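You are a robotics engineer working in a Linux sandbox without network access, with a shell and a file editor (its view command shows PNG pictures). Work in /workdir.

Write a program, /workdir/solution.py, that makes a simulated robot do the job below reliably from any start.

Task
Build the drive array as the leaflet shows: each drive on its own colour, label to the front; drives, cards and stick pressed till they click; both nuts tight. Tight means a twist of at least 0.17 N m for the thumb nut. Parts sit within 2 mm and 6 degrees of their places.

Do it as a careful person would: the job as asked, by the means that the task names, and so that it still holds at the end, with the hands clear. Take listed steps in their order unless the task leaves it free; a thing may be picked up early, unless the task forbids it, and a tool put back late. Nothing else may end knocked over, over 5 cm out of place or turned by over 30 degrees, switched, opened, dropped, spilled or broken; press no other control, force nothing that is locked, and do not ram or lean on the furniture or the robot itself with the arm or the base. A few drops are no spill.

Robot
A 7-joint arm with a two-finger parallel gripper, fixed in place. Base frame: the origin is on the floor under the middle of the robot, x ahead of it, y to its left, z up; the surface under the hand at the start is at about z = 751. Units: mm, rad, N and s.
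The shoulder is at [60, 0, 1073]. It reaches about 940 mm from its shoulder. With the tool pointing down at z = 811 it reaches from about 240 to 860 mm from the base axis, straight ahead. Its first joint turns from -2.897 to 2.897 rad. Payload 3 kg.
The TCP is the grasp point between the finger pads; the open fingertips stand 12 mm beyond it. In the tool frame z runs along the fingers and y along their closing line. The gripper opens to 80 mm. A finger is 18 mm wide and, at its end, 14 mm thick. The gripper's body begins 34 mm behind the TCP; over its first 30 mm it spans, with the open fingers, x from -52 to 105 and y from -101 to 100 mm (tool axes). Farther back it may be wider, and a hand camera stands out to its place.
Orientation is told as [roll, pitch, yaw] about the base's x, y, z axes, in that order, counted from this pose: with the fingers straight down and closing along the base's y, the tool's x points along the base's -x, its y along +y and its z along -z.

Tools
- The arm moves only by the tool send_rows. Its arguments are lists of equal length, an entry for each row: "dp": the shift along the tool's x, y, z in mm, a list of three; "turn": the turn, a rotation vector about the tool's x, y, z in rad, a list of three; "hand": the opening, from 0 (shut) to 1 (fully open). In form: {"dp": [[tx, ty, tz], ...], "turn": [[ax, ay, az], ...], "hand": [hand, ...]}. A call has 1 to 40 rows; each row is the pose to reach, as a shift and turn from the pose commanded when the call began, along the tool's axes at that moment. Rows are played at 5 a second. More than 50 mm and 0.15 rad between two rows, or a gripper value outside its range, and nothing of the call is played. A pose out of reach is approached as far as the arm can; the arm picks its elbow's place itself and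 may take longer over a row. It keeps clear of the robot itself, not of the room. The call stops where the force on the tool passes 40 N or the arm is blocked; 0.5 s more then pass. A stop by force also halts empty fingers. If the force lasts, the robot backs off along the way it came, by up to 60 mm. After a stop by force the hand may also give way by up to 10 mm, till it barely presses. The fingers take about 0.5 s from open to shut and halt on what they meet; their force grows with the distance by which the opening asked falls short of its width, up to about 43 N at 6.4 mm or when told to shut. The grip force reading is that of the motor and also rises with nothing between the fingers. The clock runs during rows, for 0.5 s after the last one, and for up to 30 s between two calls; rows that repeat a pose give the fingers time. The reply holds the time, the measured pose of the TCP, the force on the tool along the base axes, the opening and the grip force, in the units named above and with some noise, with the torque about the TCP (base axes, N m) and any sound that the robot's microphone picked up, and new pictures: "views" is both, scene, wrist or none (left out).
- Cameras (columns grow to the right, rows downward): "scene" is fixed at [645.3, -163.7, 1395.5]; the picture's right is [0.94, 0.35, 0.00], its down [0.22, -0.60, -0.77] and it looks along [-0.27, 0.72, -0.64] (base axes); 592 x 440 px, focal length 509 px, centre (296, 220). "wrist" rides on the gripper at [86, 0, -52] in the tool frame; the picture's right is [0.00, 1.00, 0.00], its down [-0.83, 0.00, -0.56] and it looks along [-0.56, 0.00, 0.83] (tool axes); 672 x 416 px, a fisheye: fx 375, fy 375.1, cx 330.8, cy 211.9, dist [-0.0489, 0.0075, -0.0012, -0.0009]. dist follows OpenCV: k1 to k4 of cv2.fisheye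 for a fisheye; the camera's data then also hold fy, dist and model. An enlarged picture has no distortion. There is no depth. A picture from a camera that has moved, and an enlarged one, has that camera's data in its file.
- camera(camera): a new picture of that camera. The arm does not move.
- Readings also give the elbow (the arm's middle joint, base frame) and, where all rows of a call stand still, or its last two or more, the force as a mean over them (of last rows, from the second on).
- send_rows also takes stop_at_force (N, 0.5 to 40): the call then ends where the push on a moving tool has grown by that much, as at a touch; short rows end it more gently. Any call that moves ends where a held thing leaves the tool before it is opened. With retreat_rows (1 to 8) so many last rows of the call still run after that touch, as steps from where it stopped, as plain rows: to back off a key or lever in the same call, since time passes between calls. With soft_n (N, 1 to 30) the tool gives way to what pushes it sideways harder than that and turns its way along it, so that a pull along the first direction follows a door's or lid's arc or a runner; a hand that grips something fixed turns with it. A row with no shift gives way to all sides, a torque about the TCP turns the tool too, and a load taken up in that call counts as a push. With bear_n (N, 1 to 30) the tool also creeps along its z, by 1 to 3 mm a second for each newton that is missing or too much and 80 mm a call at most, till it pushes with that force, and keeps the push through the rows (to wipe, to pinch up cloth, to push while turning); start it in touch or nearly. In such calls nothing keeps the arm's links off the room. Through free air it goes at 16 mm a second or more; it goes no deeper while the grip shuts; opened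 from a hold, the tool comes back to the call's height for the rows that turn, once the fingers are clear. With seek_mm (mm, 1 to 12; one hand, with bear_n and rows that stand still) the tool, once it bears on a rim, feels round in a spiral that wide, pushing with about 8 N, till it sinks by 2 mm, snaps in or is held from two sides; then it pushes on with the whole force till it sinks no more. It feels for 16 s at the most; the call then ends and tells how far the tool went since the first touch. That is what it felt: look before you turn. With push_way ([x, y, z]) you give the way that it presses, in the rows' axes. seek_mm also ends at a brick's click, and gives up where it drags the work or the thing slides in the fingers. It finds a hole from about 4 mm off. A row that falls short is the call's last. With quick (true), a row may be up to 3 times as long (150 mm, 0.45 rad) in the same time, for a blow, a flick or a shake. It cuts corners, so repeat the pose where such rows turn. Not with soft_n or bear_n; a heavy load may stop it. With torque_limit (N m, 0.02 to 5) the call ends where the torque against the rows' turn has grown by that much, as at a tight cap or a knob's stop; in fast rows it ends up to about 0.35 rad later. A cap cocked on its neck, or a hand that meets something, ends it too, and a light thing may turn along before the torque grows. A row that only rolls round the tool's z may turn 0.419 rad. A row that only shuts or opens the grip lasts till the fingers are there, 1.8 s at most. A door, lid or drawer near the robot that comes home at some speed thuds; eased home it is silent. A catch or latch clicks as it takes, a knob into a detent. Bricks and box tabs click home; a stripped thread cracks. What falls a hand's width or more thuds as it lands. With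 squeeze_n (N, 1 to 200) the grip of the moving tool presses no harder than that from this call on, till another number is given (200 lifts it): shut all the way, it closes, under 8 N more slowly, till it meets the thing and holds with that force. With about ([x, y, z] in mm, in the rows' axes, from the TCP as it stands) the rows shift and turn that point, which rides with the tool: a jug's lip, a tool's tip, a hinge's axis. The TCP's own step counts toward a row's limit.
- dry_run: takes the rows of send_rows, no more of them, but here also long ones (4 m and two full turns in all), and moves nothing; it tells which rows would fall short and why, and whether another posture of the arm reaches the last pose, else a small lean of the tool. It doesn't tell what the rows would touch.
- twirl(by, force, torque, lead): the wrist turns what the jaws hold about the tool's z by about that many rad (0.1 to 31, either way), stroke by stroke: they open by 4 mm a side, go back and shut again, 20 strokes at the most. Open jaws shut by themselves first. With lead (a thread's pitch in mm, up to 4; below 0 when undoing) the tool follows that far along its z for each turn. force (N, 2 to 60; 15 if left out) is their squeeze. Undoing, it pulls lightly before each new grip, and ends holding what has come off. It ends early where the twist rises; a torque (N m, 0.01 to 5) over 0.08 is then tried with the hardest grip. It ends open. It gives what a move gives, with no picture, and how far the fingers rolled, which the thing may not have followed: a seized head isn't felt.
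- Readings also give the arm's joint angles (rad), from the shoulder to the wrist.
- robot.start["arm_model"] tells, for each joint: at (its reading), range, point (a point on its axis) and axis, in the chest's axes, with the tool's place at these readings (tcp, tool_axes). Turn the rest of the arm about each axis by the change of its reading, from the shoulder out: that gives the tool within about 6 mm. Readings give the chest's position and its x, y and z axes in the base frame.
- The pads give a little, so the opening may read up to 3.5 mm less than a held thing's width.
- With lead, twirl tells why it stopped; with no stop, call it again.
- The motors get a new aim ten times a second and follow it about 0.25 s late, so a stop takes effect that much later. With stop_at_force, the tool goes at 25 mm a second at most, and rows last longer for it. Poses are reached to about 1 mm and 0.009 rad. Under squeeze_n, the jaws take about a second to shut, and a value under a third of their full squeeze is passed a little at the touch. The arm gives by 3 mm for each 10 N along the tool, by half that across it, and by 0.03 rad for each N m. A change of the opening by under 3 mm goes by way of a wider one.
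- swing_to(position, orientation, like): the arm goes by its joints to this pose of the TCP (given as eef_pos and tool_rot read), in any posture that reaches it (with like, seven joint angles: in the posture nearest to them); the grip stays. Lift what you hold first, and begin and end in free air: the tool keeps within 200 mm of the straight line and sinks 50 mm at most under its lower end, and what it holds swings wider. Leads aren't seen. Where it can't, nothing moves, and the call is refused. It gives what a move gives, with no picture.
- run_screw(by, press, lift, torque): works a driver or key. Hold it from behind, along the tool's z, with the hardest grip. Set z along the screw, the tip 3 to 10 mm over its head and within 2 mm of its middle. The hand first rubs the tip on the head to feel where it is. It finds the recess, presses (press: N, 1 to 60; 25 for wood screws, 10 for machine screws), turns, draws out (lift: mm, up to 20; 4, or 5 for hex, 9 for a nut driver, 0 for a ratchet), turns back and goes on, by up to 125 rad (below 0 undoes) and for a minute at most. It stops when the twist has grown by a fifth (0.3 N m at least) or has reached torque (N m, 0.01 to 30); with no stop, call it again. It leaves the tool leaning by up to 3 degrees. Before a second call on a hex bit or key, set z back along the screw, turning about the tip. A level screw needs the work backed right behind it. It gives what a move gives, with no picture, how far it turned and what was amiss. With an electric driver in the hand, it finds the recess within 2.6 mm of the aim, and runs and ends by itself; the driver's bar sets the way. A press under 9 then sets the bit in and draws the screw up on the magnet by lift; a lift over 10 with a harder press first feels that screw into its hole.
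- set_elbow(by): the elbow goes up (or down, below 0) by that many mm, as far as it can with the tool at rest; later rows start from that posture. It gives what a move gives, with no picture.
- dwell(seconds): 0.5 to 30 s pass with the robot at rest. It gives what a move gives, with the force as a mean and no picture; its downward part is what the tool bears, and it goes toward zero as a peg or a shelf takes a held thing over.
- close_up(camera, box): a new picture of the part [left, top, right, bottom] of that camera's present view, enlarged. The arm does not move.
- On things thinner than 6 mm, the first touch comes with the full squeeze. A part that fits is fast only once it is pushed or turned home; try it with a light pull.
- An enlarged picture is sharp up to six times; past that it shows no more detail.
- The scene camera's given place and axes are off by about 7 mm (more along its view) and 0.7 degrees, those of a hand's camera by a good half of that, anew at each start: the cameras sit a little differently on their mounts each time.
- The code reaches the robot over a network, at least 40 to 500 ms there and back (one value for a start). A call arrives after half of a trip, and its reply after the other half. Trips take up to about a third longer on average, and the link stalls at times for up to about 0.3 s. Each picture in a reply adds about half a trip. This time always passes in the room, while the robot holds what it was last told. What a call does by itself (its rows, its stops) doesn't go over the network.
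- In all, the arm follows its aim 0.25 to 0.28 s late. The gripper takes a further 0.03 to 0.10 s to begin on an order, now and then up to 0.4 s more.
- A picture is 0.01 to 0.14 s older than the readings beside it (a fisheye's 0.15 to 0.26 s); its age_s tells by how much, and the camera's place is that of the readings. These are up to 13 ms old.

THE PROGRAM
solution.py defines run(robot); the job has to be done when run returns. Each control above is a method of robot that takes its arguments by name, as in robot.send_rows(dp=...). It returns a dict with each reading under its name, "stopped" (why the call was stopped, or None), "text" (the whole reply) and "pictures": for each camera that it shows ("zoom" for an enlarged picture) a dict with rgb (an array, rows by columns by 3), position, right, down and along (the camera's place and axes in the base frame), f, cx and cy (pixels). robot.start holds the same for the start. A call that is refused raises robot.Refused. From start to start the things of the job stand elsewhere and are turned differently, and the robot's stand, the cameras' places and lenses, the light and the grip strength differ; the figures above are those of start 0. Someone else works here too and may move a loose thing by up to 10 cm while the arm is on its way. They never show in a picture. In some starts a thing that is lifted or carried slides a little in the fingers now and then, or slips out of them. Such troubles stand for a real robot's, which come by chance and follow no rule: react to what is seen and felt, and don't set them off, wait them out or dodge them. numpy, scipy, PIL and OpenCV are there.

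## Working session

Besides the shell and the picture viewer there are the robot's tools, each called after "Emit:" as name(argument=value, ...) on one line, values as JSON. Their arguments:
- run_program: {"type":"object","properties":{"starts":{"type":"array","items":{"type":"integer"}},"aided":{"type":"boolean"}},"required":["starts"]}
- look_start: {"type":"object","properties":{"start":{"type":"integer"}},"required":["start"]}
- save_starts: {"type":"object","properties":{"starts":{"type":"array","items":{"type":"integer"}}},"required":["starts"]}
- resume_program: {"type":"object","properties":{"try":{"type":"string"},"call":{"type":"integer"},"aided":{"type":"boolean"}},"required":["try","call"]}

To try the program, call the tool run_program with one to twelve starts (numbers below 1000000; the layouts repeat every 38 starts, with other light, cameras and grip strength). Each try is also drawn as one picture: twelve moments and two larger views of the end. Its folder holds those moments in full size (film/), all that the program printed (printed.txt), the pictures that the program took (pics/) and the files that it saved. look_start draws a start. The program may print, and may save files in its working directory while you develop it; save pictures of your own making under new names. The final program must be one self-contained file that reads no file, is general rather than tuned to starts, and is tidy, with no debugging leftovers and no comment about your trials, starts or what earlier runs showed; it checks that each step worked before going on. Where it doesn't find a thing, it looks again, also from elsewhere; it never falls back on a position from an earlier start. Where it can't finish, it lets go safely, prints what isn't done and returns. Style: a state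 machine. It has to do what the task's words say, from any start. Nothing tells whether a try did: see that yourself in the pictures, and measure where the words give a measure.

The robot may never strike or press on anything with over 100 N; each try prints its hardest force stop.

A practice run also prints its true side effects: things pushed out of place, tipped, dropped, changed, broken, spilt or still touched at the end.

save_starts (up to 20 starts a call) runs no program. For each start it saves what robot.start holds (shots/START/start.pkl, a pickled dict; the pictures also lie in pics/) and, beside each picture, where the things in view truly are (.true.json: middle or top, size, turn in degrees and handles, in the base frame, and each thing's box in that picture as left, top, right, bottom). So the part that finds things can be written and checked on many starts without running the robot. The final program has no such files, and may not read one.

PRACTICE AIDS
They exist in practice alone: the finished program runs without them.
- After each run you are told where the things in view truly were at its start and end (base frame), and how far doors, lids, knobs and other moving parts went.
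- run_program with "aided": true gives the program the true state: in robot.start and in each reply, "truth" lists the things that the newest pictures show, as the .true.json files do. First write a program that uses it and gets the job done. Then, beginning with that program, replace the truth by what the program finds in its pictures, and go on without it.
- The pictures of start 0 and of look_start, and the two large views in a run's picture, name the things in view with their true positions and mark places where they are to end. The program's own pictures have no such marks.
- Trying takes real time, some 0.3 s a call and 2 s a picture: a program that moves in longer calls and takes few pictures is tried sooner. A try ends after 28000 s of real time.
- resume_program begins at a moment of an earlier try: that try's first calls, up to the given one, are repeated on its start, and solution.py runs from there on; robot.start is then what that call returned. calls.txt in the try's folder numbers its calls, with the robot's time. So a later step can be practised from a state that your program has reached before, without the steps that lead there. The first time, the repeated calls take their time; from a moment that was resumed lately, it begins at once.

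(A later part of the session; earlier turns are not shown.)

```bash
cd /workdir && cat src/70_job.py
```

```text
# ----------------------------------------------------------------------------- the job

class Job:
    """The state machine: each state is a method that returns the next one's name.

    part: the one in work; held: its pose in the tool's axes; goal: where it is taken to;
    target: the tool's pose when it is there; proud: how far above its seat it was left.
    """
    PATIENCE, TORQUE = 7, 0.25

    def __init__(self, robot):
        self.arm = Arm(robot)
        self.scene = Scene(self.arm)
        self.state, self.setbacks = 'orient', 0
        self.part = self.plan = self.held = self.origin = self.goal = self.target = None
        self.proud, self.felt_home, self.stalled = 0.0, False, False

    def step(self):
        try:
            self.state = getattr(self, self.state)()
        except Trouble as trouble:
            why, self.state = trouble.args
            print(f'{self.part.name if self.part else "chassis"}: {why}')
            self.setbacks += 1
            if self.setbacks > self.PATIENCE:
                self.state = 'give_up'

    # ------------------------------------------------------------------------- taking stock

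    def orient(self):
        arm, scene = self.arm, self.scene
        if self.setbacks:
            arm.swing(flat(yaw=-0.1 * self.setbacks) @ arm.home @ flat(yaw=0.7 * (-1) ** self.setbacks))
        if not (scene.orient({camera: scene.eyes.picture(camera) for camera in ('wrist', 'scene')})
                and scene.calibrate_hand_camera()):
            scene.room = None
            raise Trouble('it was not found', 'orient')
        return 'survey'

    def survey(self):
        scene = self.scene
        scene.sweep()
        scene.measure_mat()
        scene.take_stock()
        if any(part.pose is None for part in scene.parts) and scene.surveys < 3:
            return 'survey'
        scene.travel(self.arm.home)
        if not scene.calibrate_scene_camera():
            raise Trouble('the scene camera does not show it', 'orient')
        scene.measure_leaflet()
        self.setbacks = 0
        return 'choose'

    def search(self):
        scene = self.scene
        self.clear_hand()
        scene.sweep()
        scene.find_chassis(scene.pictures)
        scene.take_stock()
        return 'choose'

    def choose(self):
        waiting = [part for part in self.scene.parts if not part.done]
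        if not waiting:
            return 'finish'
        due = [part for part in waiting if part.step == waiting[0].step and part.pose is not None]
        if len(due) == 2:
            cost = self.scene.cost_of_order(*due)
            if cost > 2 and self.scene.cost_of_order(*due[::-1]) < cost - 0.1:
                due.reverse()
        self.part = (due or waiting)[0]
        if not due:
            raise Trouble('it was not found', 'search')
        return 'check' if self.over_seat(self.part.pose) else 'locate'

    def over_seat(self, pose):
        """Whether the part, at that pose, is in or on the seat that it was last taken to."""
        part = self.part
        if part.seat is None:
            return False
        self.goal, self.proud, self.felt_home = self.scene.chassis @ part.seat, part.entry, False
        return distance(pose, raised(self.goal, np.clip(pose[2, 3] - self.goal[2, 3], 0, part.entry + 10))) < 10

    # ------------------------------------------------------------------------- taking a part

    def make_plan(self):
        self.plan = self.scene.planner(self.part).plan(self.part.pose, self.scene.free_seats(self.part))
        if np.isinf(self.plan.cost):
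            raise Trouble('the hand has no room for it', 'search')
        return self.plan.start @ self.plan.grip.hold

    def clearing(self, tool):
        """How far the hand has to rise from that pose to be above the part."""
        return apply(self.part.pose, self.part.model.corners)[:, 2].max() - apply(tool, HAND_CORNERS)[:, 2].min()

    def locate(self):
        part, scene = self.part, self.scene
        self.clear_hand()
        pictures = [scene.look_at(part, self.make_plan())]
        found = scene.fit_loose(part, pictures, part.pose, 5)
        if found.quality < 0.75:
            found = max(found, scene.fit_loose(part, pictures, part.pose, 14), key=lambda f: f.quality)
        if found.quality < 0.45:
            raise Trouble('it is not where it was', 'search')
        part.pose = found.pose
        scene.settle_facing(part, pictures)
        for slant in (0.35, 0.5, 0.65):
            if part.kind in FACES and part.facing < 0.7:
                scene.look_at_face(part, slant)

        tool = self.make_plan()
        scene.travel(raised(tool, scene.free_height(part, tool, 80, self.clearing(tool) + 25)))
        pictures.append(scene.close_picture(part, part.pose))
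        found = scene.fit_loose(part, pictures, part.pose, 2)
        if scene.fit_loose(part, pictures[1:], found.pose, 1).quality < 0.4:
            raise Trouble('it is not where it was', 'search')
        self.plan = self.plan._replace(start=found.pose @ inverse(part.pose) @ self.plan.start)
        part.pose = found.pose
        return 'pick'

    def grasp_pose(self):
        """The planned grip with the fingers closing level, so that they do not lever the part."""
        start, hold = self.plan.start, self.plan.grip.hold
        upright = start[2, 3] < self.scene.room.table + 3 and lean_of(start) < 0.07
        R = ((levelled(start, 0) if upright else start) @ hold)[:3, :3]
        R = rot(np.cross(R[:, 1], unit(R[:, 1] * [1, 1, 0]))) @ R
        return frame(apply(start @ hold, PAD) - R @ PAD, R)

    def draw_round(self):
        """Shuts the fingers lightly on a part that stands aslant between them, and draws it off the wall as it turns."""
        part, arm, start, tool = self.part, self.arm, self.plan.start, self.arm.aim
        for share in np.linspace(0, 1, 7):
            pose = between(part.pose, start, share)
            slant = angle_between(pose, start)
            arm.grip = min(arm.grip, self.plan.grip.width / np.cos(slant) + 20 * np.tan(slant))
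            arm.rows([shifted(tool, self.scene.room.off_wall(part.model, pose))] * 3, squeeze_n=5)
        arm.grip = 0.0
        arm.rest(5)
        arm.rest(5, squeeze_n=200)

    def pick(self):
        part, arm, grip, tool = self.part, self.arm, self.plan.grip, self.grasp_pose()
        arm.set_grip(self.plan.openings[0])
        tare, above = arm.weigh(), self.clearing(tool)
        if not arm.lower(tool, PAD, (above + 14, above + 6, 8, 0)):
            raise Trouble('the fingers met something beside it', 'locate')
        error = inverse(arm.pose) @ tool
        if part.turns == 1 and angle_between(self.plan.start, part.pose) > 0.1:
            self.draw_round()
        else:
            arm.set_grip(0)
        if not max(grip.width - 4.5, arm.SHUT) < arm.opening < grip.width + 1.5:
            arm.set_grip(self.plan.openings[0])
            raise Trouble('the fingers did not close on it', 'locate')
        self.held = frame(error[:3, 3] * [1, 0, 1], rot(rotvec(error[:3, :3]) * [0, 1, 0])) @ inverse(grip.hold)
        self.origin, self.stalled, arm.holding, part.pose = self.plan.start, False, True, None
        taken_at = arm.aim
        if not arm.feel(raised(taken_at, 22), 5) or arm.weigh() - tare > part.weight + 1:
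            arm.feel(taken_at, 5, 2)
            self.let_go(self.origin, self.plan.openings[0])
            raise Trouble('it did not come free of its holder', 'locate')
        return 'carry'

    def outline(self):
        """Corners of the hand and its load, which may have slid a little."""
        load = apply(self.held, self.part.model.corners)
        return np.vstack([hand_corners(self.arm.opening), load, load - 10 * self.held[:3, 2]])

    def carry(self):
        scene, outline = self.scene, self.outline()
        scene.travel(scene.showing_pose(self.part, self.held, self.plan.end @ inverse(self.held), outline), outline)
        return 'examine'

    def follow_chassis(self):
        before = self.scene.chassis
        self.scene.find_chassis([self.scene.eyes.picture('scene', padded(MODELS['chassis'], before, 100))])
        if self.plan.seated:
            self.plan = self.plan._replace(end=self.scene.chassis @ inverse(before) @ self.plan.end)

    def examine(self):
        """Measures how the part lies in the fingers, and plans anew if it has slid."""
        part, scene = self.part, self.scene
        if self.stalled:
            self.follow_chassis()
        fits, tool = scene.fit_held(part, self.held)
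        best = max(fits, key=lambda f: f.quality)
        slid = best.quality > max(fits[0].quality + 0.1, 0.5) and gap_between(part.model, best.pose, tool @ self.held) > 2.5
        if slid or (self.stalled and best.quality > 0.6):
            self.held = inverse(tool) @ (best if slid else fits[0]).pose
            planner = scene.planner(part, [self.plan.grip._replace(hold=inverse(self.held))])
            plan = planner.onward(scene.free_seats(part) if self.plan.seated else [])
            if plan and np.isfinite(plan.cost):
                self.plan = plan
        self.goal = self.plan.end
        if not self.plan.seated:
            return 'park'
        seat = min(scene.free_seats(part), key=lambda T: gap_between(part.model, T, self.goal))
        part.seat, self.proud = inverse(scene.chassis) @ seat, self.goal[2, 3] - seat[2, 3]
        return 'align'

    def let_go(self, pose, opening):
        """Opens the fingers, leaving the part at that pose, and draws them up from it."""
        arm = self.arm
        arm.set_grip(opening)
        self.held, self.part.pose = None, pose
        way = self.scene.free_height(self.part, arm.aim, arm.grip, self.clearing(arm.aim) + 8)
        if not arm.feel(raised(arm.aim, way), 5, 8):
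            raise Trouble('the fingers caught on something', 'recover')

    def clear_hand(self):
        self.scene.rise()
        self.arm.grip = 80.0

    def set_down(self, goal):
        arm, scene, tool = self.arm, self.scene, goal @ inverse(self.held)
        scene.travel(raised(tool, scene.free_height(self.part, tool, arm.opening, 30)), self.outline())
        if arm.lower(tool, self.held[:3, 3], (14, 6), 3):
            arm.feel(raised(arm.aim, -14), 3, 1)
        self.let_go(levelled(arm.pose @ self.held, goal[2, 3]), self.plan.openings[1])

    def park(self):
        """Stands the part on the mat, to take it with another grip."""
        self.part.parked += 1
        self.set_down(self.goal)
        if self.part.parked > 3:
            raise Trouble('no grip takes it to its seat', 'locate')
        return 'locate'

    # ------------------------------------------------------------------------- setting a part in

    def align(self):
        part, scene, arm = self.part, self.scene, self.arm
        tool, outline = scene.chassis @ part.seat @ inverse(self.held), self.outline()
        scene.travel(raised(tool, scene.free_height(part, tool, arm.opening, part.entry + 22)), outline)
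        if not scene.check_chassis(part.seat[:3, 3], [(part.model, arm.pose @ self.held)]):
            scene.travel(arm.home, outline)
            self.follow_chassis()
            raise Trouble('the chassis is not where it was', 'carry')
        self.goal = scene.chassis @ part.seat
        self.target = self.goal @ inverse(self.held)
        return 'insert'

    def height_left(self):
        return self.arm.pose[2, 3] - self.target[2, 3]

    def sink(self, level, force, step=1):
        """Feels down to that height over the seat; tells whether it got there."""
        self.arm.feel(raised(self.arm.aim, level - self.height_left()), force, step)
        return self.height_left() < level + 1.5

    def slide_in(self, bottom, force):
        """Feels the part down to that height over its seat, seeking its way where it catches."""
        arm = self.arm
        while self.height_left() > bottom + 1.5 and not arm.clicked:
            left = self.height_left()
            if 14 < left < self.part.entry - 14:
                arm.rest(3)
                arm.aim = shifted(arm.aim, np.round(0.12 * arm.force * [1, 1, 0]))
                free = self.sink(max(left - 20, 10, bottom), force, 3)
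            else:
                free = self.sink(max(left - 20, bottom), force)
            left = self.height_left()
            if not free and left > bottom + 1.5:
                arm.seek(min(force, 10), 4)
                if self.height_left() > left - 1.5:
                    return False
        return True

    def push_home(self, force):
        """Sets the part in and presses it down; tells whether it was felt or heard to be home."""
        part, arm = self.part, self.arm
        if not self.slide_in(min(part.entry - 4, 9) if part.click else 0, force):
            return False
        if not arm.clicked:
            self.sink(-7, 16 if part.click else force)
        if part.click and not arm.clicked:
            self.sink(-12, 30)
        return -2.5 < self.height_left() < (2.5 if arm.clicked else 1.7)

    def safe_force(self):
        """The push that neither turns the part in the fingers nor jams it on the posts."""
        lever = np.linalg.norm(apply(inverse(self.held), PAD)[:2])
        return float(np.clip(300 / (lever + 12), 5, 6 if self.part.kind in ON_POSTS else 16))

    def insert(self):
        part, arm = self.part, self.arm
        arm.clicked, self.felt_home, bottom = False, False, THREAD if part.kind == 'nut' else self.proud
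        arm.lower(self.target, self.held[:3, 3], part.entry + np.array([14, 8, 3]))
        if self.height_left() > part.entry + 6:
            entered = False
        elif bottom > 1:
            entered = self.slide_in(bottom + (part.kind == 'nut'), self.safe_force())
        else:
            entered = self.push_home(self.safe_force())
            self.felt_home = entered and (arm.clicked or not part.click)
        if not (entered or arm.clicked) and arm.feel(raised(arm.aim, 12), 4, 2):
            self.stalled = True
            raise Trouble('it does not go in', 'carry')
        return 'release'

    def release(self):
        self.proud = max(self.height_left(), 0.0)
        self.let_go(self.goal, self.plan.openings[1])
        return 'check'

    def check(self):
        """Looks whether the part is down in its seat."""
        part = self.part
        self.clear_hand()
        fits = self.scene.fit_seated(part, self.goal, np.arange(0, self.proud + 10, 3))
        best = max(fits, key=lambda f: f.quality)
        self.proud = best.pose[2, 3] - self.goal[2, 3]
        if self.felt_home:
            home = self.proud < 2 or best.quality < max(fits[0].quality + 0.25, 0.6)
        else:
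            home = self.proud < 1.5 and best.quality > 0.6 and not part.click and part.kind != 'nut'
        if home:
            part.done, part.pose, self.setbacks = True, self.goal, 0
            return 'choose'
        if best.quality < 0.35:
            part.pose = None
            raise Trouble('it is not at its seat', 'search')
        part.pose = best.pose
        if self.felt_home:
            raise Trouble('it is not down in its seat', 'tighten' if part.kind == 'nut' else 'locate')
        return 'tighten' if part.kind == 'nut' else 'press'

    def press(self):
        """Presses the part home with the tips of the shut fingers."""
        part, scene, arm = self.part, self.scene, self.arm
        planner = scene.planner(part, presses_of(part.kind)) if presses_of(part.kind) else None
        costs = planner.costs + planner.choose([self.goal], {0: 0}).cost if planner else np.array([np.inf])
        if np.isinf(costs.min()) or self.proud > 14:
            raise Trouble('it is not down in its seat', 'locate')
        self.target = self.goal @ planner.holds[costs.argmin()]
        arm.set_grip(0)
        scene.travel(raised(self.target, scene.free_height(part, self.target, 0, self.proud + 20)))
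        arm.clicked = False
        arm.lower(self.target, TIP, self.proud + np.array([12, 6]))
        self.felt_home = self.push_home(10)
        if not self.felt_home:
            raise Trouble('it cannot be pressed home', 'locate')
        self.proud = 0.0
        return 'check'

    def screw_down(self, seat, proud):
        """Twirls the nut that stands so far above its seat till it is tight; tells whether it is."""
        arm, scene = self.arm, self.scene
        tools = np.array([frame(seat[:3, 3] + UP * (19 + proud), turn[:3, :3] @ TOOL_DOWN) for turn in self.part.twins])
        tool = tools[np.abs(arm.chain.solve(tools).joints[:, 5] + 1.8).argmin()]
        scene.travel(raised(tool, 45))
        arm.set_grip(34)
        heights = (24, 16, 6, 0)
        for _ in range(5):
            if not arm.lower(tool, PAD, heights):
                break
            stop = arm.twirl(4 * np.pi, self.TORQUE)
            if stop:
                arm.set_grip(36)
                return 'twist' in stop
            turn = flat(*seat[:2, 3], arm.pose[2, 3], yaw_of(arm.pose @ frame(R=TOOL_DOWN)))
            tool, heights = turn @ frame(R=TOOL_DOWN), (5, 0)
        return False

    def tighten(self):
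        self.felt_home = self.screw_down(self.goal, self.proud)
        if not self.felt_home:
            raise Trouble('it has not come tight', 'check')
        return 'check'

    # ------------------------------------------------------------------------- mishaps and the end

    def trace(self):
        """Where to look for a part that the fingers no longer hold: at its seat, where it stood, or all over."""
        part, pose, self.held = self.part, self.arm.pose @ self.held, None
        if self.over_seat(pose):
            return 'check'
        if distance(pose, self.origin) < 40:
            part.pose = self.origin
            return 'locate'
        return 'search'

    def lost(self):
        arm = self.arm
        arm.rest(5)
        arm.holding = self.stalled = arm.opening > arm.SHUT
        return 'carry' if arm.holding else self.trace()

    def recover(self):
        """The arm has met something; it draws up, and leaves what it holds if that is stuck."""
        arm, state = self.arm, 'search' if self.part else 'orient'
        if self.held is not None:
            self.stalled = True
            if arm.feel(raised(arm.aim, 20), 8, 2):
                return 'carry'
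            arm.set_grip(self.plan.openings[1])
            state = self.trace()
        arm.rows(line(arm.aim, raised(arm.aim, 40), 4), soft_n=2)
        return state

    def finish(self):
        """Tries the first nut again, since the second one draws the plate down too."""
        self.part = next(p for p in self.scene.parts if p.kind == 'nut' and p is not self.part)
        if not self.screw_down(self.part.pose, 0.0):
            raise Trouble('it has not come tight', 'finish')
        self.scene.travel(self.arm.home)
        print('The drive array is built.')
        return 'end'

    def give_up(self):
        try:
            if self.held is not None:
                plan = self.scene.planner(self.part, [self.plan.grip._replace(hold=inverse(self.held))]).onward([])
                self.set_down(plan.end if plan and np.isfinite(plan.cost) else self.origin)
            if self.scene.room:
                self.scene.rise()
        except Trouble as trouble:
            print(trouble.args[0])
        print('Not done:', ', '.join(p.name for p in self.scene.parts if not p.done) or 'the last try of the nuts')
        return 'end'


def run(robot):
    job = Job(robot)
    while job.state != 'end':
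        job.step()
```

```bash
cd /workdir && cat src/10_head.py src/20_models.py
```

```text
"""Builds the drive array that the leaflet shows.

Every part is found by fitting the edges of its model to pictures of the hand camera, which is
first calibrated on the chassis.  A grip is chosen that is free at the part's stand and at its
seat, the part is measured again in the fingers, and it is set in by feel.  A state machine
(class Job) takes the parts in the leaflet's order and checks every step before the next.

Units are mm, rad and N.  Poses are 4x4 matrices in the base frame.  A part's own frame has its
origin in the middle of its foot, with z up.
"""
import functools
import itertools
from collections import namedtuple

import cv2
import numpy as np
from scipy.optimize import least_squares
from scipy.spatial.transform import Rotation

UP = np.array([0.0, 0.0, 1.0])
TOOL_DOWN = np.diag([-1.0, 1.0, -1.0])


# ----------------------------------------------------------------------------- geometry

def rot(vector):
    return cv2.Rodrigues(np.asarray(vector, float))[0]


def rotvec(R):
    return Rotation.from_matrix(R).as_rotvec()


def frame(position=(0, 0, 0), R=np.eye(3)):
    T = np.eye(4)
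    T[:3, :3], T[:3, 3] = R, position
    return T


def flat(x=0.0, y=0.0, z=0.0, yaw=0.0):
    return frame((x, y, z), rot(UP * yaw))


def inverse(T):
    return frame(-T[:3, :3].T @ T[:3, 3], T[:3, :3].T)


def apply(T, points):
    return np.asarray(points, float) @ T[:3, :3].T + T[:3, 3]


def shifted(T, by):
    return frame(T[:3, 3] + by, T[:3, :3])


def raised(T, by):
    return shifted(T, UP * by)


def yaw_of(T):
    return np.arctan2(T[1, 0], T[0, 0])


def lean_of(T):
    return np.arccos(min(1.0, abs(T[2, 2])))


def angle_between(A, B):
    return np.linalg.norm(rotvec(A[:3, :3].T @ B[:3, :3]))


def distance(A, B):
    return np.linalg.norm(A[:3, 3] - B[:3, 3])


def unit(v):
    return v / (np.linalg.norm(v, axis=-1, keepdims=True) + 1e-12)


def wrapped(angle, period=2 * np.pi):
    return (angle + period / 2) % period - period / 2


def spaced(low, high, step):
    return np.linspace(low, high, max(2, int(np.ceil((high - low) / step)) + 1))


# ----------------------------------------------------------------------------- models

class Solid:
    """An upright block; `corner` rounds its upright edges and `bevel` its level ones."""

    def __init__(self, sx, sy, z0, z1, x=0.0, y=0.0, corner=0.0, bevel=0.0):
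        self.middle = np.array([x, y, (z0 + z1) / 2])
        self.half = np.array([sx, sy, z1 - z0]) / 2
        self.corner, self.bevel = corner, bevel

    def vertices(self):
        rings = []
        for a in np.linspace(0, np.pi / 2, 4 if self.bevel else 1):
            inset, rise = self.bevel * (1 - np.cos(a)), self.half[2] - self.bevel * (1 - np.sin(a))
            sx, sy = 2 * (self.half[:2] - inset)
            rings += [rounded(sx, sy, z, corner=max(0.0, self.corner - inset)) for z in (-rise, rise)]
        return np.vstack(rings) + self.middle

    def gap(self, points):
        """Distance of points from the block, below zero inside it."""
        d = np.abs(points - self.middle) - self.half
        d2 = d[..., :2] + self.corner
        side = np.linalg.norm(np.maximum(d2, 0), axis=-1) + np.minimum(d2.max(-1), 0) - self.corner
        d = np.stack([side, d[..., 2]], -1)
        return np.linalg.norm(np.maximum(d, 0), axis=-1) + np.minimum(d.max(-1), 0)

    def hides(self, eye, points, margin):
        """Whether the block, grown by margin, lies between the eye and each point."""
        half = self.half + margin
        if margin < 0:
            half = half - 0.45 * self.bevel - np.array([0.3, 0.3, 0]) * self.corner
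        way = points - eye
        way = np.where(np.abs(way) < 1e-9, 1e-9, way)
        a, b = (self.middle - half - eye) / way, (self.middle + half - eye) / way
        enter, leave = np.minimum(a, b).max(-1), np.maximum(a, b).min(-1)
        return (enter < leave) & (enter < 1) & (leave > 0)


def disc(diameter, z0, z1, x=0.0, y=0.0, bevel=0.0):
    return Solid(diameter, diameter, z0, z1, x, y, diameter / 2, bevel)


def rounded(sx, sy, z, x=0.0, y=0.0, corner=0.0):
    """The corners of a level rectangle, rounded if asked."""
    points = []
    steps = np.linspace(0, np.pi / 2, 1 if corner == 0 else 4 if corner < 5 else 9)
    for k, (u, v) in enumerate(((1, 1), (-1, 1), (-1, -1), (1, -1))):
        for a in steps + k * np.pi / 2:
            points.append([x + u * (sx / 2 - corner) + corner * np.cos(a),
                           y + v * (sy / 2 - corner) + corner * np.sin(a), z])
    return np.array(points)


def circle(diameter, z, x=0.0, y=0.0):
    a = np.arange(16) * np.pi / 8
    r = diameter / 2 * 1.013
    return np.c_[x + r * np.cos(a), y + r * np.sin(a), np.full(16, z)]


def loop(points, normal=UP):
    """Edges (start, end, normals of the two faces beside it) round a flat figure."""
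    return [(a, b, normal, normal) for a, b in zip(points, np.roll(points, -1, 0))]


def block_edges(solid):
    edges, axes = [], np.eye(3)
    for k, u, v in itertools.product(range(3), (-1, 1), (-1, 1)):
        n1, n2 = u * axes[(k + 1) % 3], v * axes[(k + 2) % 3]
        mid = solid.middle + (n1 + n2) * solid.half
        edges.append((mid - axes[k] * solid.half, mid + axes[k] * solid.half, n1, n2))
    return edges


def cut(starts, ends, step):
    """Cuts segments into pieces: their middles, their spans and the segments they stem from."""
    length = np.linalg.norm(ends - starts, axis=1)
    count = np.where(length > 0.25, np.ceil(length / step), 0).astype(int)
    source = np.repeat(np.arange(len(starts)), count)
    place = np.arange(len(source)) - np.repeat(np.cumsum(count) - count, count) + 0.5
    span = (ends - starts)[source] / count[source, None]
    return starts[source] + span * place[:, None], span, source


class Model:
    """solids: what takes up room; edges: sharp lines; curved: solids seen by their outline."""

    def __init__(self, solids, edges=(), curved=(), step=5.0):
        self.solids, self.step = list(solids), step
        self.curved = [s.vertices() for s in curved]
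        self.corners = np.vstack([s.vertices() for s in solids])
        self.height = self.corners[:, 2].max()
        self.middle = UP * self.height / 2
        self.radius = np.linalg.norm(self.corners - self.middle, axis=1).max()
        edges = np.array(edges, float).reshape(-1, 4, 3)
        self.points, self.spans, source = cut(edges[:, 0], edges[:, 1], step)
        self.normals = edges[source, 2:]

    def seen_edges(self, eye):
        """Middles and spans of the edge pieces that an eye in the model's frame can see."""
        facing = np.einsum('nkj,nj->nk', self.normals, unit(eye - self.points)).max(1) > 0.03
        points, spans = [self.points[facing]], [self.spans[facing]]
        for vertices in self.curved:
            along = unit(vertices.mean(0) - eye)
            side = unit(np.cross(along, [0.3, 0.5, 0.1]))
            v = (vertices - eye) @ np.array([side, np.cross(along, side), along]).T
            hull = vertices[cv2.convexHull(np.float32(v[:, :2] / v[:, 2:] * 1e3), returnPoints=False)[:, 0]]
            p, s, _ = cut(hull, np.roll(hull, -1, 0), self.step)
            points.append(p)
            spans.append(s)
        points, spans = np.vstack(points), np.vstack(spans)
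        hidden = np.any([s.hides(eye, points, -0.25) for s in self.solids], axis=0)
        return points[~hidden], spans[~hidden]


class Group:
    """Several (model, pose) pairs, seen as one model."""
    step = 5.0

    def __init__(self, members):
        self.members = members
        self.corners = np.vstack([apply(pose, model.corners) for model, pose in members])
        self.middle = self.corners.mean(0)
        self.radius = np.linalg.norm(self.corners - self.middle, axis=1).max()

    def seen_edges(self, eye):
        seen = []
        for model, pose in self.members:
            points, spans = model.seen_edges(apply(inverse(pose), eye))
            points = apply(pose, points)
            hidden = hidden_by([(m.solids, T) for m, T in self.members if T is not pose], eye, points)
            seen.append((points[~hidden], spans[~hidden] @ pose[:3, :3].T))
        return tuple(np.vstack(v) for v in zip(*seen))


def hidden_by(screens, eye, points):
    """Which points the (solids, pose) pairs hide from the eye."""
    hidden = np.zeros(points.shape[:-1], bool)
    for solids, pose in screens:
        back = inverse(pose)
        origin, local = apply(back, eye), apply(back, points)
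        for solid in solids:
            hidden |= solid.hides(origin, local, 0.6)
    return hidden


TABLE, MAT = 752.0, np.array([820.0, 400.0])
LEAFLET, LEAFLET_UP = (420.0, 297.0), np.array([0, -0.5, 0.866])
BOARD, POST_X, POST_TOP = 14.0, 43.2, 148.0
NUT_PITCH, THREAD = 1.0, 5.8
BAYS = {'red': -36.0, 'yellow': -12.0, 'green': 12.0, 'blue': 36.0}


def chassis_model():
    sockets = [(8.1, 74.3, 19.1, -108, 24), (8.7, 77.1, 22.1, -72, 0), (17.1, 9.4, 25.4, 95, -48)]
    frames = [(22.4, 38.8, 22, -107.3, -37.6), (29.8, 64.8, 24, 79.5, 14.5), (10.8, 64.8, 24, 110.4, 14.5),
              (23.8, 99, 18, -40.8, 0), (23.8, 99, 18, 40.8, 0)]
    pads = [(53.9, 12.9, 20, 0, y) for y in BAYS.values()]
    solids = [Solid(250, 132, 0, BOARD - 0.5)] + [disc(6, BOARD, POST_TOP, x) for x in (-POST_X, POST_X)]
    solids += [Solid(sx, sy, BOARD, z, x, y) for sx, sy, z, x, y in sockets + frames + pads]
    edges = [e for figure in sockets + pads for e in loop(rounded(*figure))]
    edges += [e for y in BAYS.values() for e in loop(rounded(44, 2.9, 20.1, 0, y))]
    return Model(solids, edges, solids[1:3], step=7)


def comb_model():
    """The origin lies under the hole, and the teeth point along +x."""
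    back, floor, tip = -7.7, 5.5, 12.3
    figure = [(back, -48), (tip, -48)]
    for y in BAYS.values():
        figure += [(tip, y - 7.55), (floor, y - 7.55), (floor, y + 7.55), (tip, y + 7.55)]
    figure += [(tip, 48), (back, 48)]
    body = Solid(tip - back, 96, 0, 60, (tip + back) / 2)
    sides = [e for e in block_edges(body) if min(e[0][2], e[1][2]) < 59 and (e[0][2] != e[1][2] or e[0][0] < 0)]
    return Model([body], loop(np.array([(x, y, 60) for x, y in figure])) + loop(circle(7.2, 60)) + sides)


def card_model():
    """The heat sink is on the -x side."""
    board, tab, sink = Solid(1.6, 91.7, 8, 64), Solid(1.6, 70, 0, 8), Solid(8.2, 32, 19, 45, -4.9)
    fins = [(np.array([-9, y, 19]), np.array([-9, y, 45]), [-1, 0, 0], [0, np.sign(y), 0]) for y in (-16, 16)]
    return Model([board, tab, sink], block_edges(board) + fins)


def drive_model():
    """The label is on the -y side."""
    body, cap = Solid(69.4, 9.2, 0, 100), Solid(69.8, 9.6, 100, 110, corner=1.9, bevel=0.8)
    return Model([body, cap], [e for e in block_edges(body) if min(e[0][2], e[1][2]) < 99], [cap])


def plate_model():
    sheet, handle = Solid(106, 99.4, 0, 4), Solid(14, 60, 4, 20, corner=2, bevel=1)
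    holes = [e for x in (-POST_X, POST_X) for e in loop(circle(7.5, 4, x))]
    return Model([sheet, handle], loop(rounded(106, 99.4, 4)) + holes, [handle], step=7)


def leaflet_model():
    """The sheet's outline; the origin is in the middle of its foot, and its face looks along +y."""
    x, top = LEAFLET[0] / 2, LEAFLET[1] * LEAFLET_UP
    figure = np.array([(-x, 0, 0), (x, 0, 0), top + (x, 0, 0), top - (x, 0, 0)])
    return Model([Solid(2 * x, 1, -2, -1)], loop(figure, np.cross(LEAFLET_UP, (1, 0, 0))), step=12)


def block_model(*size):
    body = Solid(*size)
    return Model([body], block_edges(body))


def curved_model(solids, edges=()):
    return Model(solids, edges, solids, step=3)


MODELS = {
    'mat': Model([Solid(*MAT, -1, 0)], loop(rounded(*MAT, 0)), step=15),
    'leaflet': leaflet_model(),
    'chassis': chassis_model(),
    'battery': curved_model([Solid(17.8, 33.5, 0, 42, corner=3.6, bevel=1)], loop(rounded(11.5, 26.5, 41.8, corner=2))),
    'memory': block_model(1.4, 68, 0, 30),
    'card': card_model(),
    'filter': block_model(6, 59.7, 0, 60),
    'stick': curved_model([Solid(18, 8, 12, 48.2, corner=2.8, bevel=2.5), Solid(12, 4.5, 0, 12.5)]),
    'fan': block_model(24.8, 59.7, 0, 60),
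    'comb': comb_model(),
    'sleeve': curved_model([disc(15, 0, 57)], loop(circle(14.4, 57)) + loop(circle(7, 57))),
    'drive': drive_model(),
    'plate': plate_model(),
    'nut': curved_model([disc(24, 10, 20), disc(13, 0, 10)], loop(circle(6.5, 20))),
}
```

```bash
cd /workdir && cat src/30_vision.py src/35_finder.py
```

```text
# ----------------------------------------------------------------------------- pictures and fitting

CAMERA_PLACE = np.array([86.39, 0.0, -52.1])
CAMERA_AXES = np.array([[0, 1, 0], [-0.8269, 0, -0.5624], [-0.5624, 0, 0.8269]])


class Picture:
    """A picture with its camera, which sits on `carrier`; screens: (solids, pose) of the robot."""

    def __init__(self, data, carrier, mount, screens):
        self.rgb = np.asarray(data['rgb'])
        self.size = np.array(self.rgb.shape[1::-1])
        self.f = np.array([data['f'], data.get('fy', data['f'])])
        self.centre = np.array([data['cx'], data['cy']]) - 0.5
        self.dist = data.get('dist') if data.get('model') == 'fisheye' else None
        self.given = np.array(data['position'], float), np.array([data[k] for k in ('right', 'down', 'along')], float)
        self.carrier, self.screens = carrier, screens
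        self.cast = np.zeros(3, np.float32)
        self.correct(mount)

    def tone(self):
        return cv2.GaussianBlur(np.sqrt(np.float32(self.rgb) + 4), (0, 0), 0.8)

    def correct(self, mount):
        """mount: how the camera truly sits, as shift (mm) and turn (mrad) in the carrier's axes."""
        R = self.carrier[:3, :3]
        self.eye = self.given[0] + R @ mount[:3]
        self.axes = self.given[1] @ rot(R @ mount[3:] / 1000).T

    def project(self, points):
        return self.pixels((points - self.eye) @ self.axes.T)

    def pixels(self, v):
        if self.dist is None:
            return v[..., :2] / np.maximum(v[..., 2:], 1e-3) * self.f + self.centre
        r = np.linalg.norm(v[..., :2], axis=-1, keepdims=True) + 1e-9
        a = np.minimum(np.arctan2(r, v[..., 2:]), 1.4)
        return v[..., :2] / r * a * np.polyval([*self.dist[::-1], 1], a * a) * self.f + self.centre

    def inside(self, pixels, border=2):
        return ((pixels > border) & (pixels < self.size - 1 - border)).all(-1)

    def unhidden(self, points, others=()):
        """Which points are hidden neither by the robot nor by the (model, pose) pairs."""
        return ~hidden_by(self.screens + [(m.solids, T) for m, T in others], self.eye, points)

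    def shows(self, points, others=()):
        return self.inside(self.project(points)) & self.unhidden(points, others)

    def past_robot(self):
        """For each pixel, 1 where the robot does not cover it."""
        free = np.ones(self.rgb.shape[:2], np.uint8)
        for solids, pose in self.screens:
            for solid in solids:
                v = (apply(pose, solid.middle + (solid.vertices() - solid.middle) * 1.25) - self.eye) @ self.axes.T
                if v[:, 2].min() > 5:
                    cv2.fillConvexPoly(free, cv2.convexHull(np.int32(np.clip(self.pixels(v), -3000, 3000))), 0)
        return free


def finger_solids(opening, sides=(-1, 1)):
    """From the pad up: width, inner and outer face, and the span along the tool's z."""
    steps = [(18.4, 0, 13.8, -6, 12), (19, 3, 17, -10, -6), (20, 6, 19.8, -15, -10),
             (20.5, 8, 23, -21, -15), (21, 9, 25.5, -34, -21)]
    return [Solid(width, outer - inner, z0, z1, 0, side * (opening + inner + outer) / 2)
            for side in sides for width, inner, outer, z0, z1 in steps]


def sample(image, pixels):
    grid = np.float32(pixels).reshape(len(pixels), -1, 2)
    values = cv2.remap(image, grid[..., 0], grid[..., 1], cv2.INTER_LINEAR, borderMode=cv2.BORDER_REPLICATE)
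    return values.reshape(pixels.shape[:-1] + image.shape[2:])


class Edges:
    """A model's edge pieces in one picture, with the strength of the colour step across each."""
    STEP = 0.5

    def __init__(self, picture, model, pose, reach, others=(), floor=-1.0):
        points, spans = model.seen_edges(apply(inverse(pose), picture.eye))
        world = apply(pose, points)
        pixel = picture.project(world)
        along = picture.project(apply(pose, points + spans / 2)) - picture.project(apply(pose, points - spans / 2))
        length = np.linalg.norm(along, axis=1)
        keep = picture.inside(pixel, 5) & picture.unhidden(world, others) & (points[:, 2] > floor) & (length > 1)
        self.picture, self.points, self.pixel = picture, points[keep], pixel[keep]
        self.normal = unit(along[keep])[:, ::-1] * [1, -1]
        self.scale = picture.f[0] / np.linalg.norm(world[keep] - picture.eye, axis=1)
        self.weight = np.minimum(length[keep] / self.scale / model.step, 1.0)
        if not keep.any():
            self.offsets, self.strength = np.zeros(3), np.zeros((0, 3))
            return
        n = int(np.clip(reach * self.scale.mean(), 3, 90) / self.STEP)
        self.offsets = np.arange(-n, n + 1) * self.STEP
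        across = np.arange(-n - 2, n + 3) * self.STEP
        grid = (self.pixel[:, None, None] + self.normal[:, None, None] * across[None, :, None, None]
                + along[keep][:, None, None] * np.linspace(-0.4, 0.4, 7)[None, None, :, None])
        profile = sample(picture.tone, grid).mean(2)
        self.strength = np.linalg.norm(profile[:, 4:] - profile[:, :-4], axis=-1)

    def shift(self, pose):
        """How far, in pixels, each piece lies from where it was sampled."""
        return ((self.picture.project(apply(pose, self.points)) - self.pixel) * self.normal).sum(1)

    def merit(self, blur):
        """Strength from 0 to 1, only where it peaks, spread over blur pixels."""
        s = np.float32(self.strength)
        crisp = np.maximum(s - cv2.blur(s, (25, 1), borderType=cv2.BORDER_REPLICATE) * 0.8, 0)
        width = 2 * int(blur / self.STEP / 2) + 1
        spread = cv2.dilate(crisp / (crisp + 0.35), np.ones((1, width), np.uint8))
        return cv2.GaussianBlur(spread, (0, 0), sigmaX=0.5 + width / 4, sigmaY=0.01)

    def match(self, window):
        """Picks the likeliest step within about window mm of each piece."""
        s = self.strength
        peak = np.zeros(s.shape, bool)
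        peak[:, 1:-1] = (s[:, 1:-1] > s[:, :-2]) & (s[:, 1:-1] >= s[:, 2:])
        near = np.exp(-0.5 * (self.offsets / np.maximum(window * self.scale, 1.2)[:, None]) ** 2)
        value = peak * s / (s + 0.5) * near
        row, k = np.arange(len(s)), np.clip(value.argmax(1), 1, s.shape[1] - 2)
        a, b, c = s[row, k - 1], s[row, k], s[row, k + 1]
        self.found = self.offsets[k] + self.STEP * np.clip(0.5 * (a - c) / np.minimum(a - 2 * b + c, -1e-6), -1, 1)
        self.trust = (value[row, k] > 0.02) * np.clip((b - 0.08) / 0.5, 0, 1)

    def misfit(self, pose):
        return (self.shift(pose) - self.found) / self.scale


Fit = namedtuple('Fit', 'pose quality edges spread')


def twisted(pose, basis, x, pivot):
    """The pose moved by x along basis (rows: shift and turn about the pivot, in the model's axes)."""
    twist = x @ basis
    R = rot(twist[3:])
    return pose @ frame(twist[:3] + pivot - R @ pivot, R)


def slopes(edges, pose, basis, pivot):
    return np.stack([edges.shift(twisted(pose, basis, x, pivot)) - edges.shift(pose)
                     for x in np.eye(len(basis)) * 0.01], 1) * 100


def search(sets, pose, basis, pivot, limits):
    """The best of a grid of moves along the first rows of basis."""
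    step = max(0.35, np.prod(2 * np.array(limits)) ** (1 / len(limits)) / 9000 ** (1 / len(limits)))
    grid = np.array(list(itertools.product(*[spaced(-v, v, step) for v in limits])))
    basis = basis[:len(limits)]
    score = -0.03 * ((grid / limits) ** 2).sum(1) * sum(e.weight.sum() for e in sets) / 3
    for e in sets:
        merit = e.merit(step * e.scale.mean())
        k = np.rint((grid @ slopes(e, pose, basis, pivot).T - e.offsets[0]) / e.STEP).astype(int)
        score += merit[np.arange(len(merit)), np.clip(k, 0, merit.shape[1] - 1)] @ e.weight
    return twisted(pose, basis, grid[score.argmax()], pivot), step


def fit(pictures, model, pose, basis, limits, doubt, pivot=None, others=(), floor=-1.0):
    """Fits a model to pictures, starting from pose.

    basis: the ways it may move, each scaled to move its edges by about 1 mm.  The first
    len(limits) ways are searched that far; doubt tells how far each way is expected to be off.
    """
    pivot = model.middle if pivot is None else pivot

    def gather(at, reach):
        sets = [Edges(p, model, at, reach, others, floor) for p in pictures]
        return [e for e in sets if len(e.points)]

    while len(limits):
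        sets = gather(pose, 1.2 * np.linalg.norm(limits) + 1)
        if not sets:
            break
        pose, step = search(sets, pose, basis, pivot, limits)
        limits = [min(v, 2.5 * step) for v in limits] if step > 0.6 else ()
    start, x = pose, np.zeros(len(basis))
    for window in (0.7, 0.5, 0.35, 0.3):
        sets = gather(pose, 3 * window)
        if not sets:
            return Fit(pose, 0.0, [], np.full(len(basis), 99.0))
        for e in sets:
            e.match(window)
        J = np.vstack([slopes(e, pose, basis, pivot) / e.scale[:, None] for e in sets])
        r = np.concatenate([e.misfit(pose) for e in sets])
        tolerance = np.concatenate([np.maximum(0.6 * window, 0.6 / e.scale) for e in sets])
        w = np.concatenate([e.weight * e.trust for e in sets])
        prior, dx = np.diag(1 / np.square(doubt)), np.zeros(len(basis))
        for _ in range(4):
            agree = 1 / (1 + ((r + J @ dx) / tolerance) ** 2) ** 2
            H = J.T * (w * agree / 0.3 ** 2) @ J + prior
            dx = -np.linalg.solve(H, J.T @ (w * agree / 0.3 ** 2 * r) + prior @ x)
        x += dx
        pose = twisted(start, basis, x, pivot)
    good = np.abs(r + J @ dx) < 2 * tolerance
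    quality = w[good].sum() / max(sum(e.weight.sum() for e in sets), 4.0)
    return Fit(pose, quality, sets, np.sqrt(np.diag(np.linalg.inv(H))))


def free_basis(model):
    """Shift along x and y, turn about z; then shift along z, turn about x and about y."""
    return np.diag([1, 1, 1] + [1 / model.radius] * 3)[[0, 1, 5, 2, 3, 4]]


def calibrate(pictures, model, start, fits, doubt):
    """How a camera sits (see Picture.correct) and where the model is, as far as each is in doubt."""
    basis, doubt = free_basis(model), np.array(doubt)
    sets = [e for f in fits for e in f.edges]

    def posed(x):
        for picture in pictures:
            picture.correct(x[:6])
        return twisted(start, basis, x[6:], np.zeros(3))

    def misfit(x):
        pose = posed(x)
        return np.concatenate([e.misfit(pose) * np.sqrt(e.weight * e.trust) for e in sets] + [0.2 * x / doubt])

    x = np.zeros(12)
    for window, loss, scale in ((0.6, 'soft_l1', 0.5), (0.4, 'cauchy', 0.2), (0.3, 'cauchy', 0.15)):
        x = least_squares(misfit, x, loss=loss, f_scale=scale, x_scale=doubt).x
        pose = posed(x)
        sets = [e for e in (Edges(p, model, pose, 3 * window) for p in pictures) if len(e.points)]
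        for e in sets:
            e.match(window)
    return x[:6], pose, np.median(np.abs(np.concatenate([e.misfit(pose)[e.trust > 0.5] for e in sets])))

# ----------------------------------------------------------------------------- finding things

PALETTE = {
    'mat': (172, 160, 132), 'board': (50, 86, 60), 'purple': (112, 80, 135), 'teal': (55, 100, 98),
    'crimson': (105, 45, 40), 'white': (215, 207, 183), 'orange': (260, 152, 80), 'black': (72, 71, 69),
    'steel': (150, 146, 139), 'brass': (215, 168, 76), 'red': (205, 75, 66), 'yellow': (235, 195, 62),
    'green': (82, 158, 90), 'blue': (76, 112, 192),
}


def shade(rgb):
    """Two measures of hue and one of brightness, all of which the light merely shifts."""
    r, g, b = np.moveaxis(np.log(np.float32(rgb) + 12), -1, 0)
    return np.stack([r - g, b - g, (r + g + b) / 3], -1)


def likeness(shades, colour):
    """From 0 to 1; a colour may show paler or deeper, and darker or lighter, than it is."""
    aim = shade(PALETTE[colour])
    depth = np.linalg.norm(aim[:2])
    way = aim[:2] / (depth + 1e-3)
    d = shades - aim
    along, across = d[..., :2] @ way, d[..., :2] @ [way[1], -way[0]]
    slack = 0.05 + 0.3 * depth * (colour != 'mat'), 0.05 + 0.12 * depth
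    return np.float32(np.exp(-0.5 * ((along / slack[0]) ** 2 + (across / slack[1]) ** 2 + (d[..., 2] / 0.45) ** 2)))


def balance(picture, points):
    """Sets the picture's colour cast from points that mostly lie on the bare mat."""
    pixels = picture.project(points)
    pixels = pixels[picture.inside(pixels) & picture.unhidden(points)]
    if len(pixels) > 12:
        picture.cast = np.median(shade(sample(picture.rgb, pixels)), axis=0) - shade(PALETTE['mat'])


# lines: middles and spans of level edge pieces; patches: (colour, points, weight); period: of its turn
Template = namedtuple('Template', 'lines patches period')


class Overview:
    """Pictures laid onto level planes above a patch of the table, to find things by template."""
    BINS = 8

    def __init__(self, pictures, place, size, step):
        self.pictures, self.place, self.step = pictures, place, step
        x, y = np.meshgrid(*[np.arange(-s / 2, s / 2, step) for s in size])
        self.grid = np.stack([x, y, 0 * x], -1)
        self.maps = {}

    def views(self, z):
        points = apply(self.place, self.grid + UP * z)
        for picture in self.pictures:
            pixels = np.float32(picture.project(points))
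            yield picture, pixels, picture.inside(pixels) & (sample(picture.past_robot, pixels) > 0)

    def edge_maps(self, z):
        """For each direction, how clearly the pictures agree on an edge along it."""
        if z not in self.maps:
            total, count = 0, 0.5
            for picture, pixels, seen in self.views(z):
                tone = cv2.GaussianBlur(sample(picture.tone, pixels), (0, 0), 0.6)
                gx, gy = (cv2.Sobel(tone, cv2.CV_32F, *d) / 4 for d in ((1, 0), (0, 1)))
                xx, yy, xy = (cv2.blur(v.sum(-1), (3, 3)) for v in (gx * gx, gy * gy, gx * gy))
                size = np.sqrt(xx + yy)
                gain = seen / ((size + 0.6) * (size + 0.05))
                total = total + np.array([np.maximum(((yy - xx) * np.cos(a) - 2 * xy * np.sin(a)) * gain, 0)
                                          for a in np.arange(self.BINS) * 2 * np.pi / self.BINS], np.float32)
                count = count + seen
            self.maps[z] = np.float32(total / count)
        return self.maps[z]

    def colour_map(self, z, colour):
        if (z, colour) not in self.maps:
            total, count = 0, 0.5
            for picture, pixels, seen in self.views(z):
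                total = total + seen * likeness(shade(sample(picture.rgb, pixels)) - picture.cast, colour)
                count = count + seen
            self.maps[z, colour] = np.float32(total / count)
        return self.maps[z, colour]

    def summed(self, layers, points, yaw):
        """For each place, the mean of the layers at the points turned by yaw."""
        h, w = self.grid.shape[:2]
        total = np.zeros((h, w), np.float32)
        for layer, (x, y) in zip(layers, np.rint(apply(flat(yaw=yaw), points)[:, :2] / self.step).astype(int)):
            if abs(x) < w and abs(y) < h:
                total[max(0, -y):h - max(0, y), max(0, -x):w - max(0, x)] += \
                    layer[max(0, y):h - max(0, -y), max(0, x):w - max(0, -x)]
        return total / len(points)

    def find(self, template, count=1, apart=20.0, allowed=True):
        """The best matches as (score, pose), the best first."""
        points, spans = template.lines
        heights = [4 * int(round(z / 4)) for z in points[:, 2]]
        slants = np.arctan2(spans[:, 1], spans[:, 0])
        radius = np.linalg.norm(points[:, :2], axis=1).max()
        best = turn = np.zeros(self.grid.shape[:2], np.float32)
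        for yaw in spaced(0, template.period, 1.6 * self.step / radius)[:-1]:
            bins = np.rint((slants + yaw) / np.pi * self.BINS).astype(int) % self.BINS
            lines = self.summed([self.edge_maps(z)[k] for z, k in zip(heights, bins)], points, yaw)
            colours = sum(weight * self.summed([self.colour_map(p[0, 2], colour)] * len(p), p, yaw)
                          for colour, p, weight in template.patches)
            score = lines * (0.1 + np.maximum(colours, 0))
            best, turn = np.maximum(best, score), np.where(score > best, np.float32(yaw), turn)
        best, found = best * allowed, []
        for _ in range(count):
            k = np.unravel_index(best.argmax(), best.shape)
            found.append((float(best[k]), self.place @ flat(*self.grid[k][:2], 0, turn[k])))
            best[np.linalg.norm(self.grid - self.grid[k], axis=-1) < apart] = 0
        return found


def ring(figure, step):
    return cut(figure, np.roll(figure, -1, 0), step)[:2]


def spread(pieces, count):
    """So many of the edge pieces, evenly spread along their length."""
    length = np.cumsum(np.linalg.norm(pieces[1], axis=1))
    pick = np.searchsorted(length, (np.arange(count) + 0.5) / count * length[-1])
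    return pieces[0][pick], pieces[1][pick]


def lattice(xs, ys, z):
    return np.array([(x, y, z) for x in xs for y in ys], float)


def chassis_template():
    patches = [('board', lattice(range(-110, 111, 44), (-55, 55), BOARD), 0.6)]
    patches += [(colour, lattice((-18, 0, 18), (y - 3.5, y + 3.5), 20), 0.15) for colour, y in BAYS.items()]
    return Template(ring(rounded(248, 130, BOARD), 20), patches, 2 * np.pi)


def mat_template():
    inner, outer = (ring(rounded(*MAT + 2 * d, 0), 70)[0] for d in (-25, 25))
    return Template(ring(rounded(*MAT, 0), 50), [('mat', inner, 1.0), ('mat', outer, -0.6)], np.pi)


def part_template(model, colours, rest=np.eye(4), period=2 * np.pi):
    """What a part shows from above as it rests; colours: one for each of its solids, or None."""
    points, spans = model.seen_edges(apply(inverse(rest), UP * 500))
    points, spans = apply(rest, points), spans @ rest[:3, :3].T
    level = np.abs(spans[:, 2]) < 0.3 * np.linalg.norm(spans, axis=1)
    patches = []
    for solid, colour in zip(model.solids, colours):
        if colour:
            corners = apply(rest, solid.vertices())
            low, high = corners.min(0), corners.max(0)
            z = 4 * int((high[2] - min(4.0, (high[2] - low[2]) / 2)) / 4 + 0.5)
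            (x, y), size = (low + high)[:2] / 2, (high - low)[:2]
            for extent, weight in ((np.maximum(size - 4, 0.5), 1.0), (size + 12, -0.6)):
                figure = rounded(*extent, z, x, y, extent.min() / (2 if size.max() < 1.1 * size.min() < 30 else 8))
                patches.append((colour, spread(ring(figure, 1), 10)[0], weight / sum(map(bool, colours))))
    return Template(spread((points[level], spans[level]), 40), patches, period)
```

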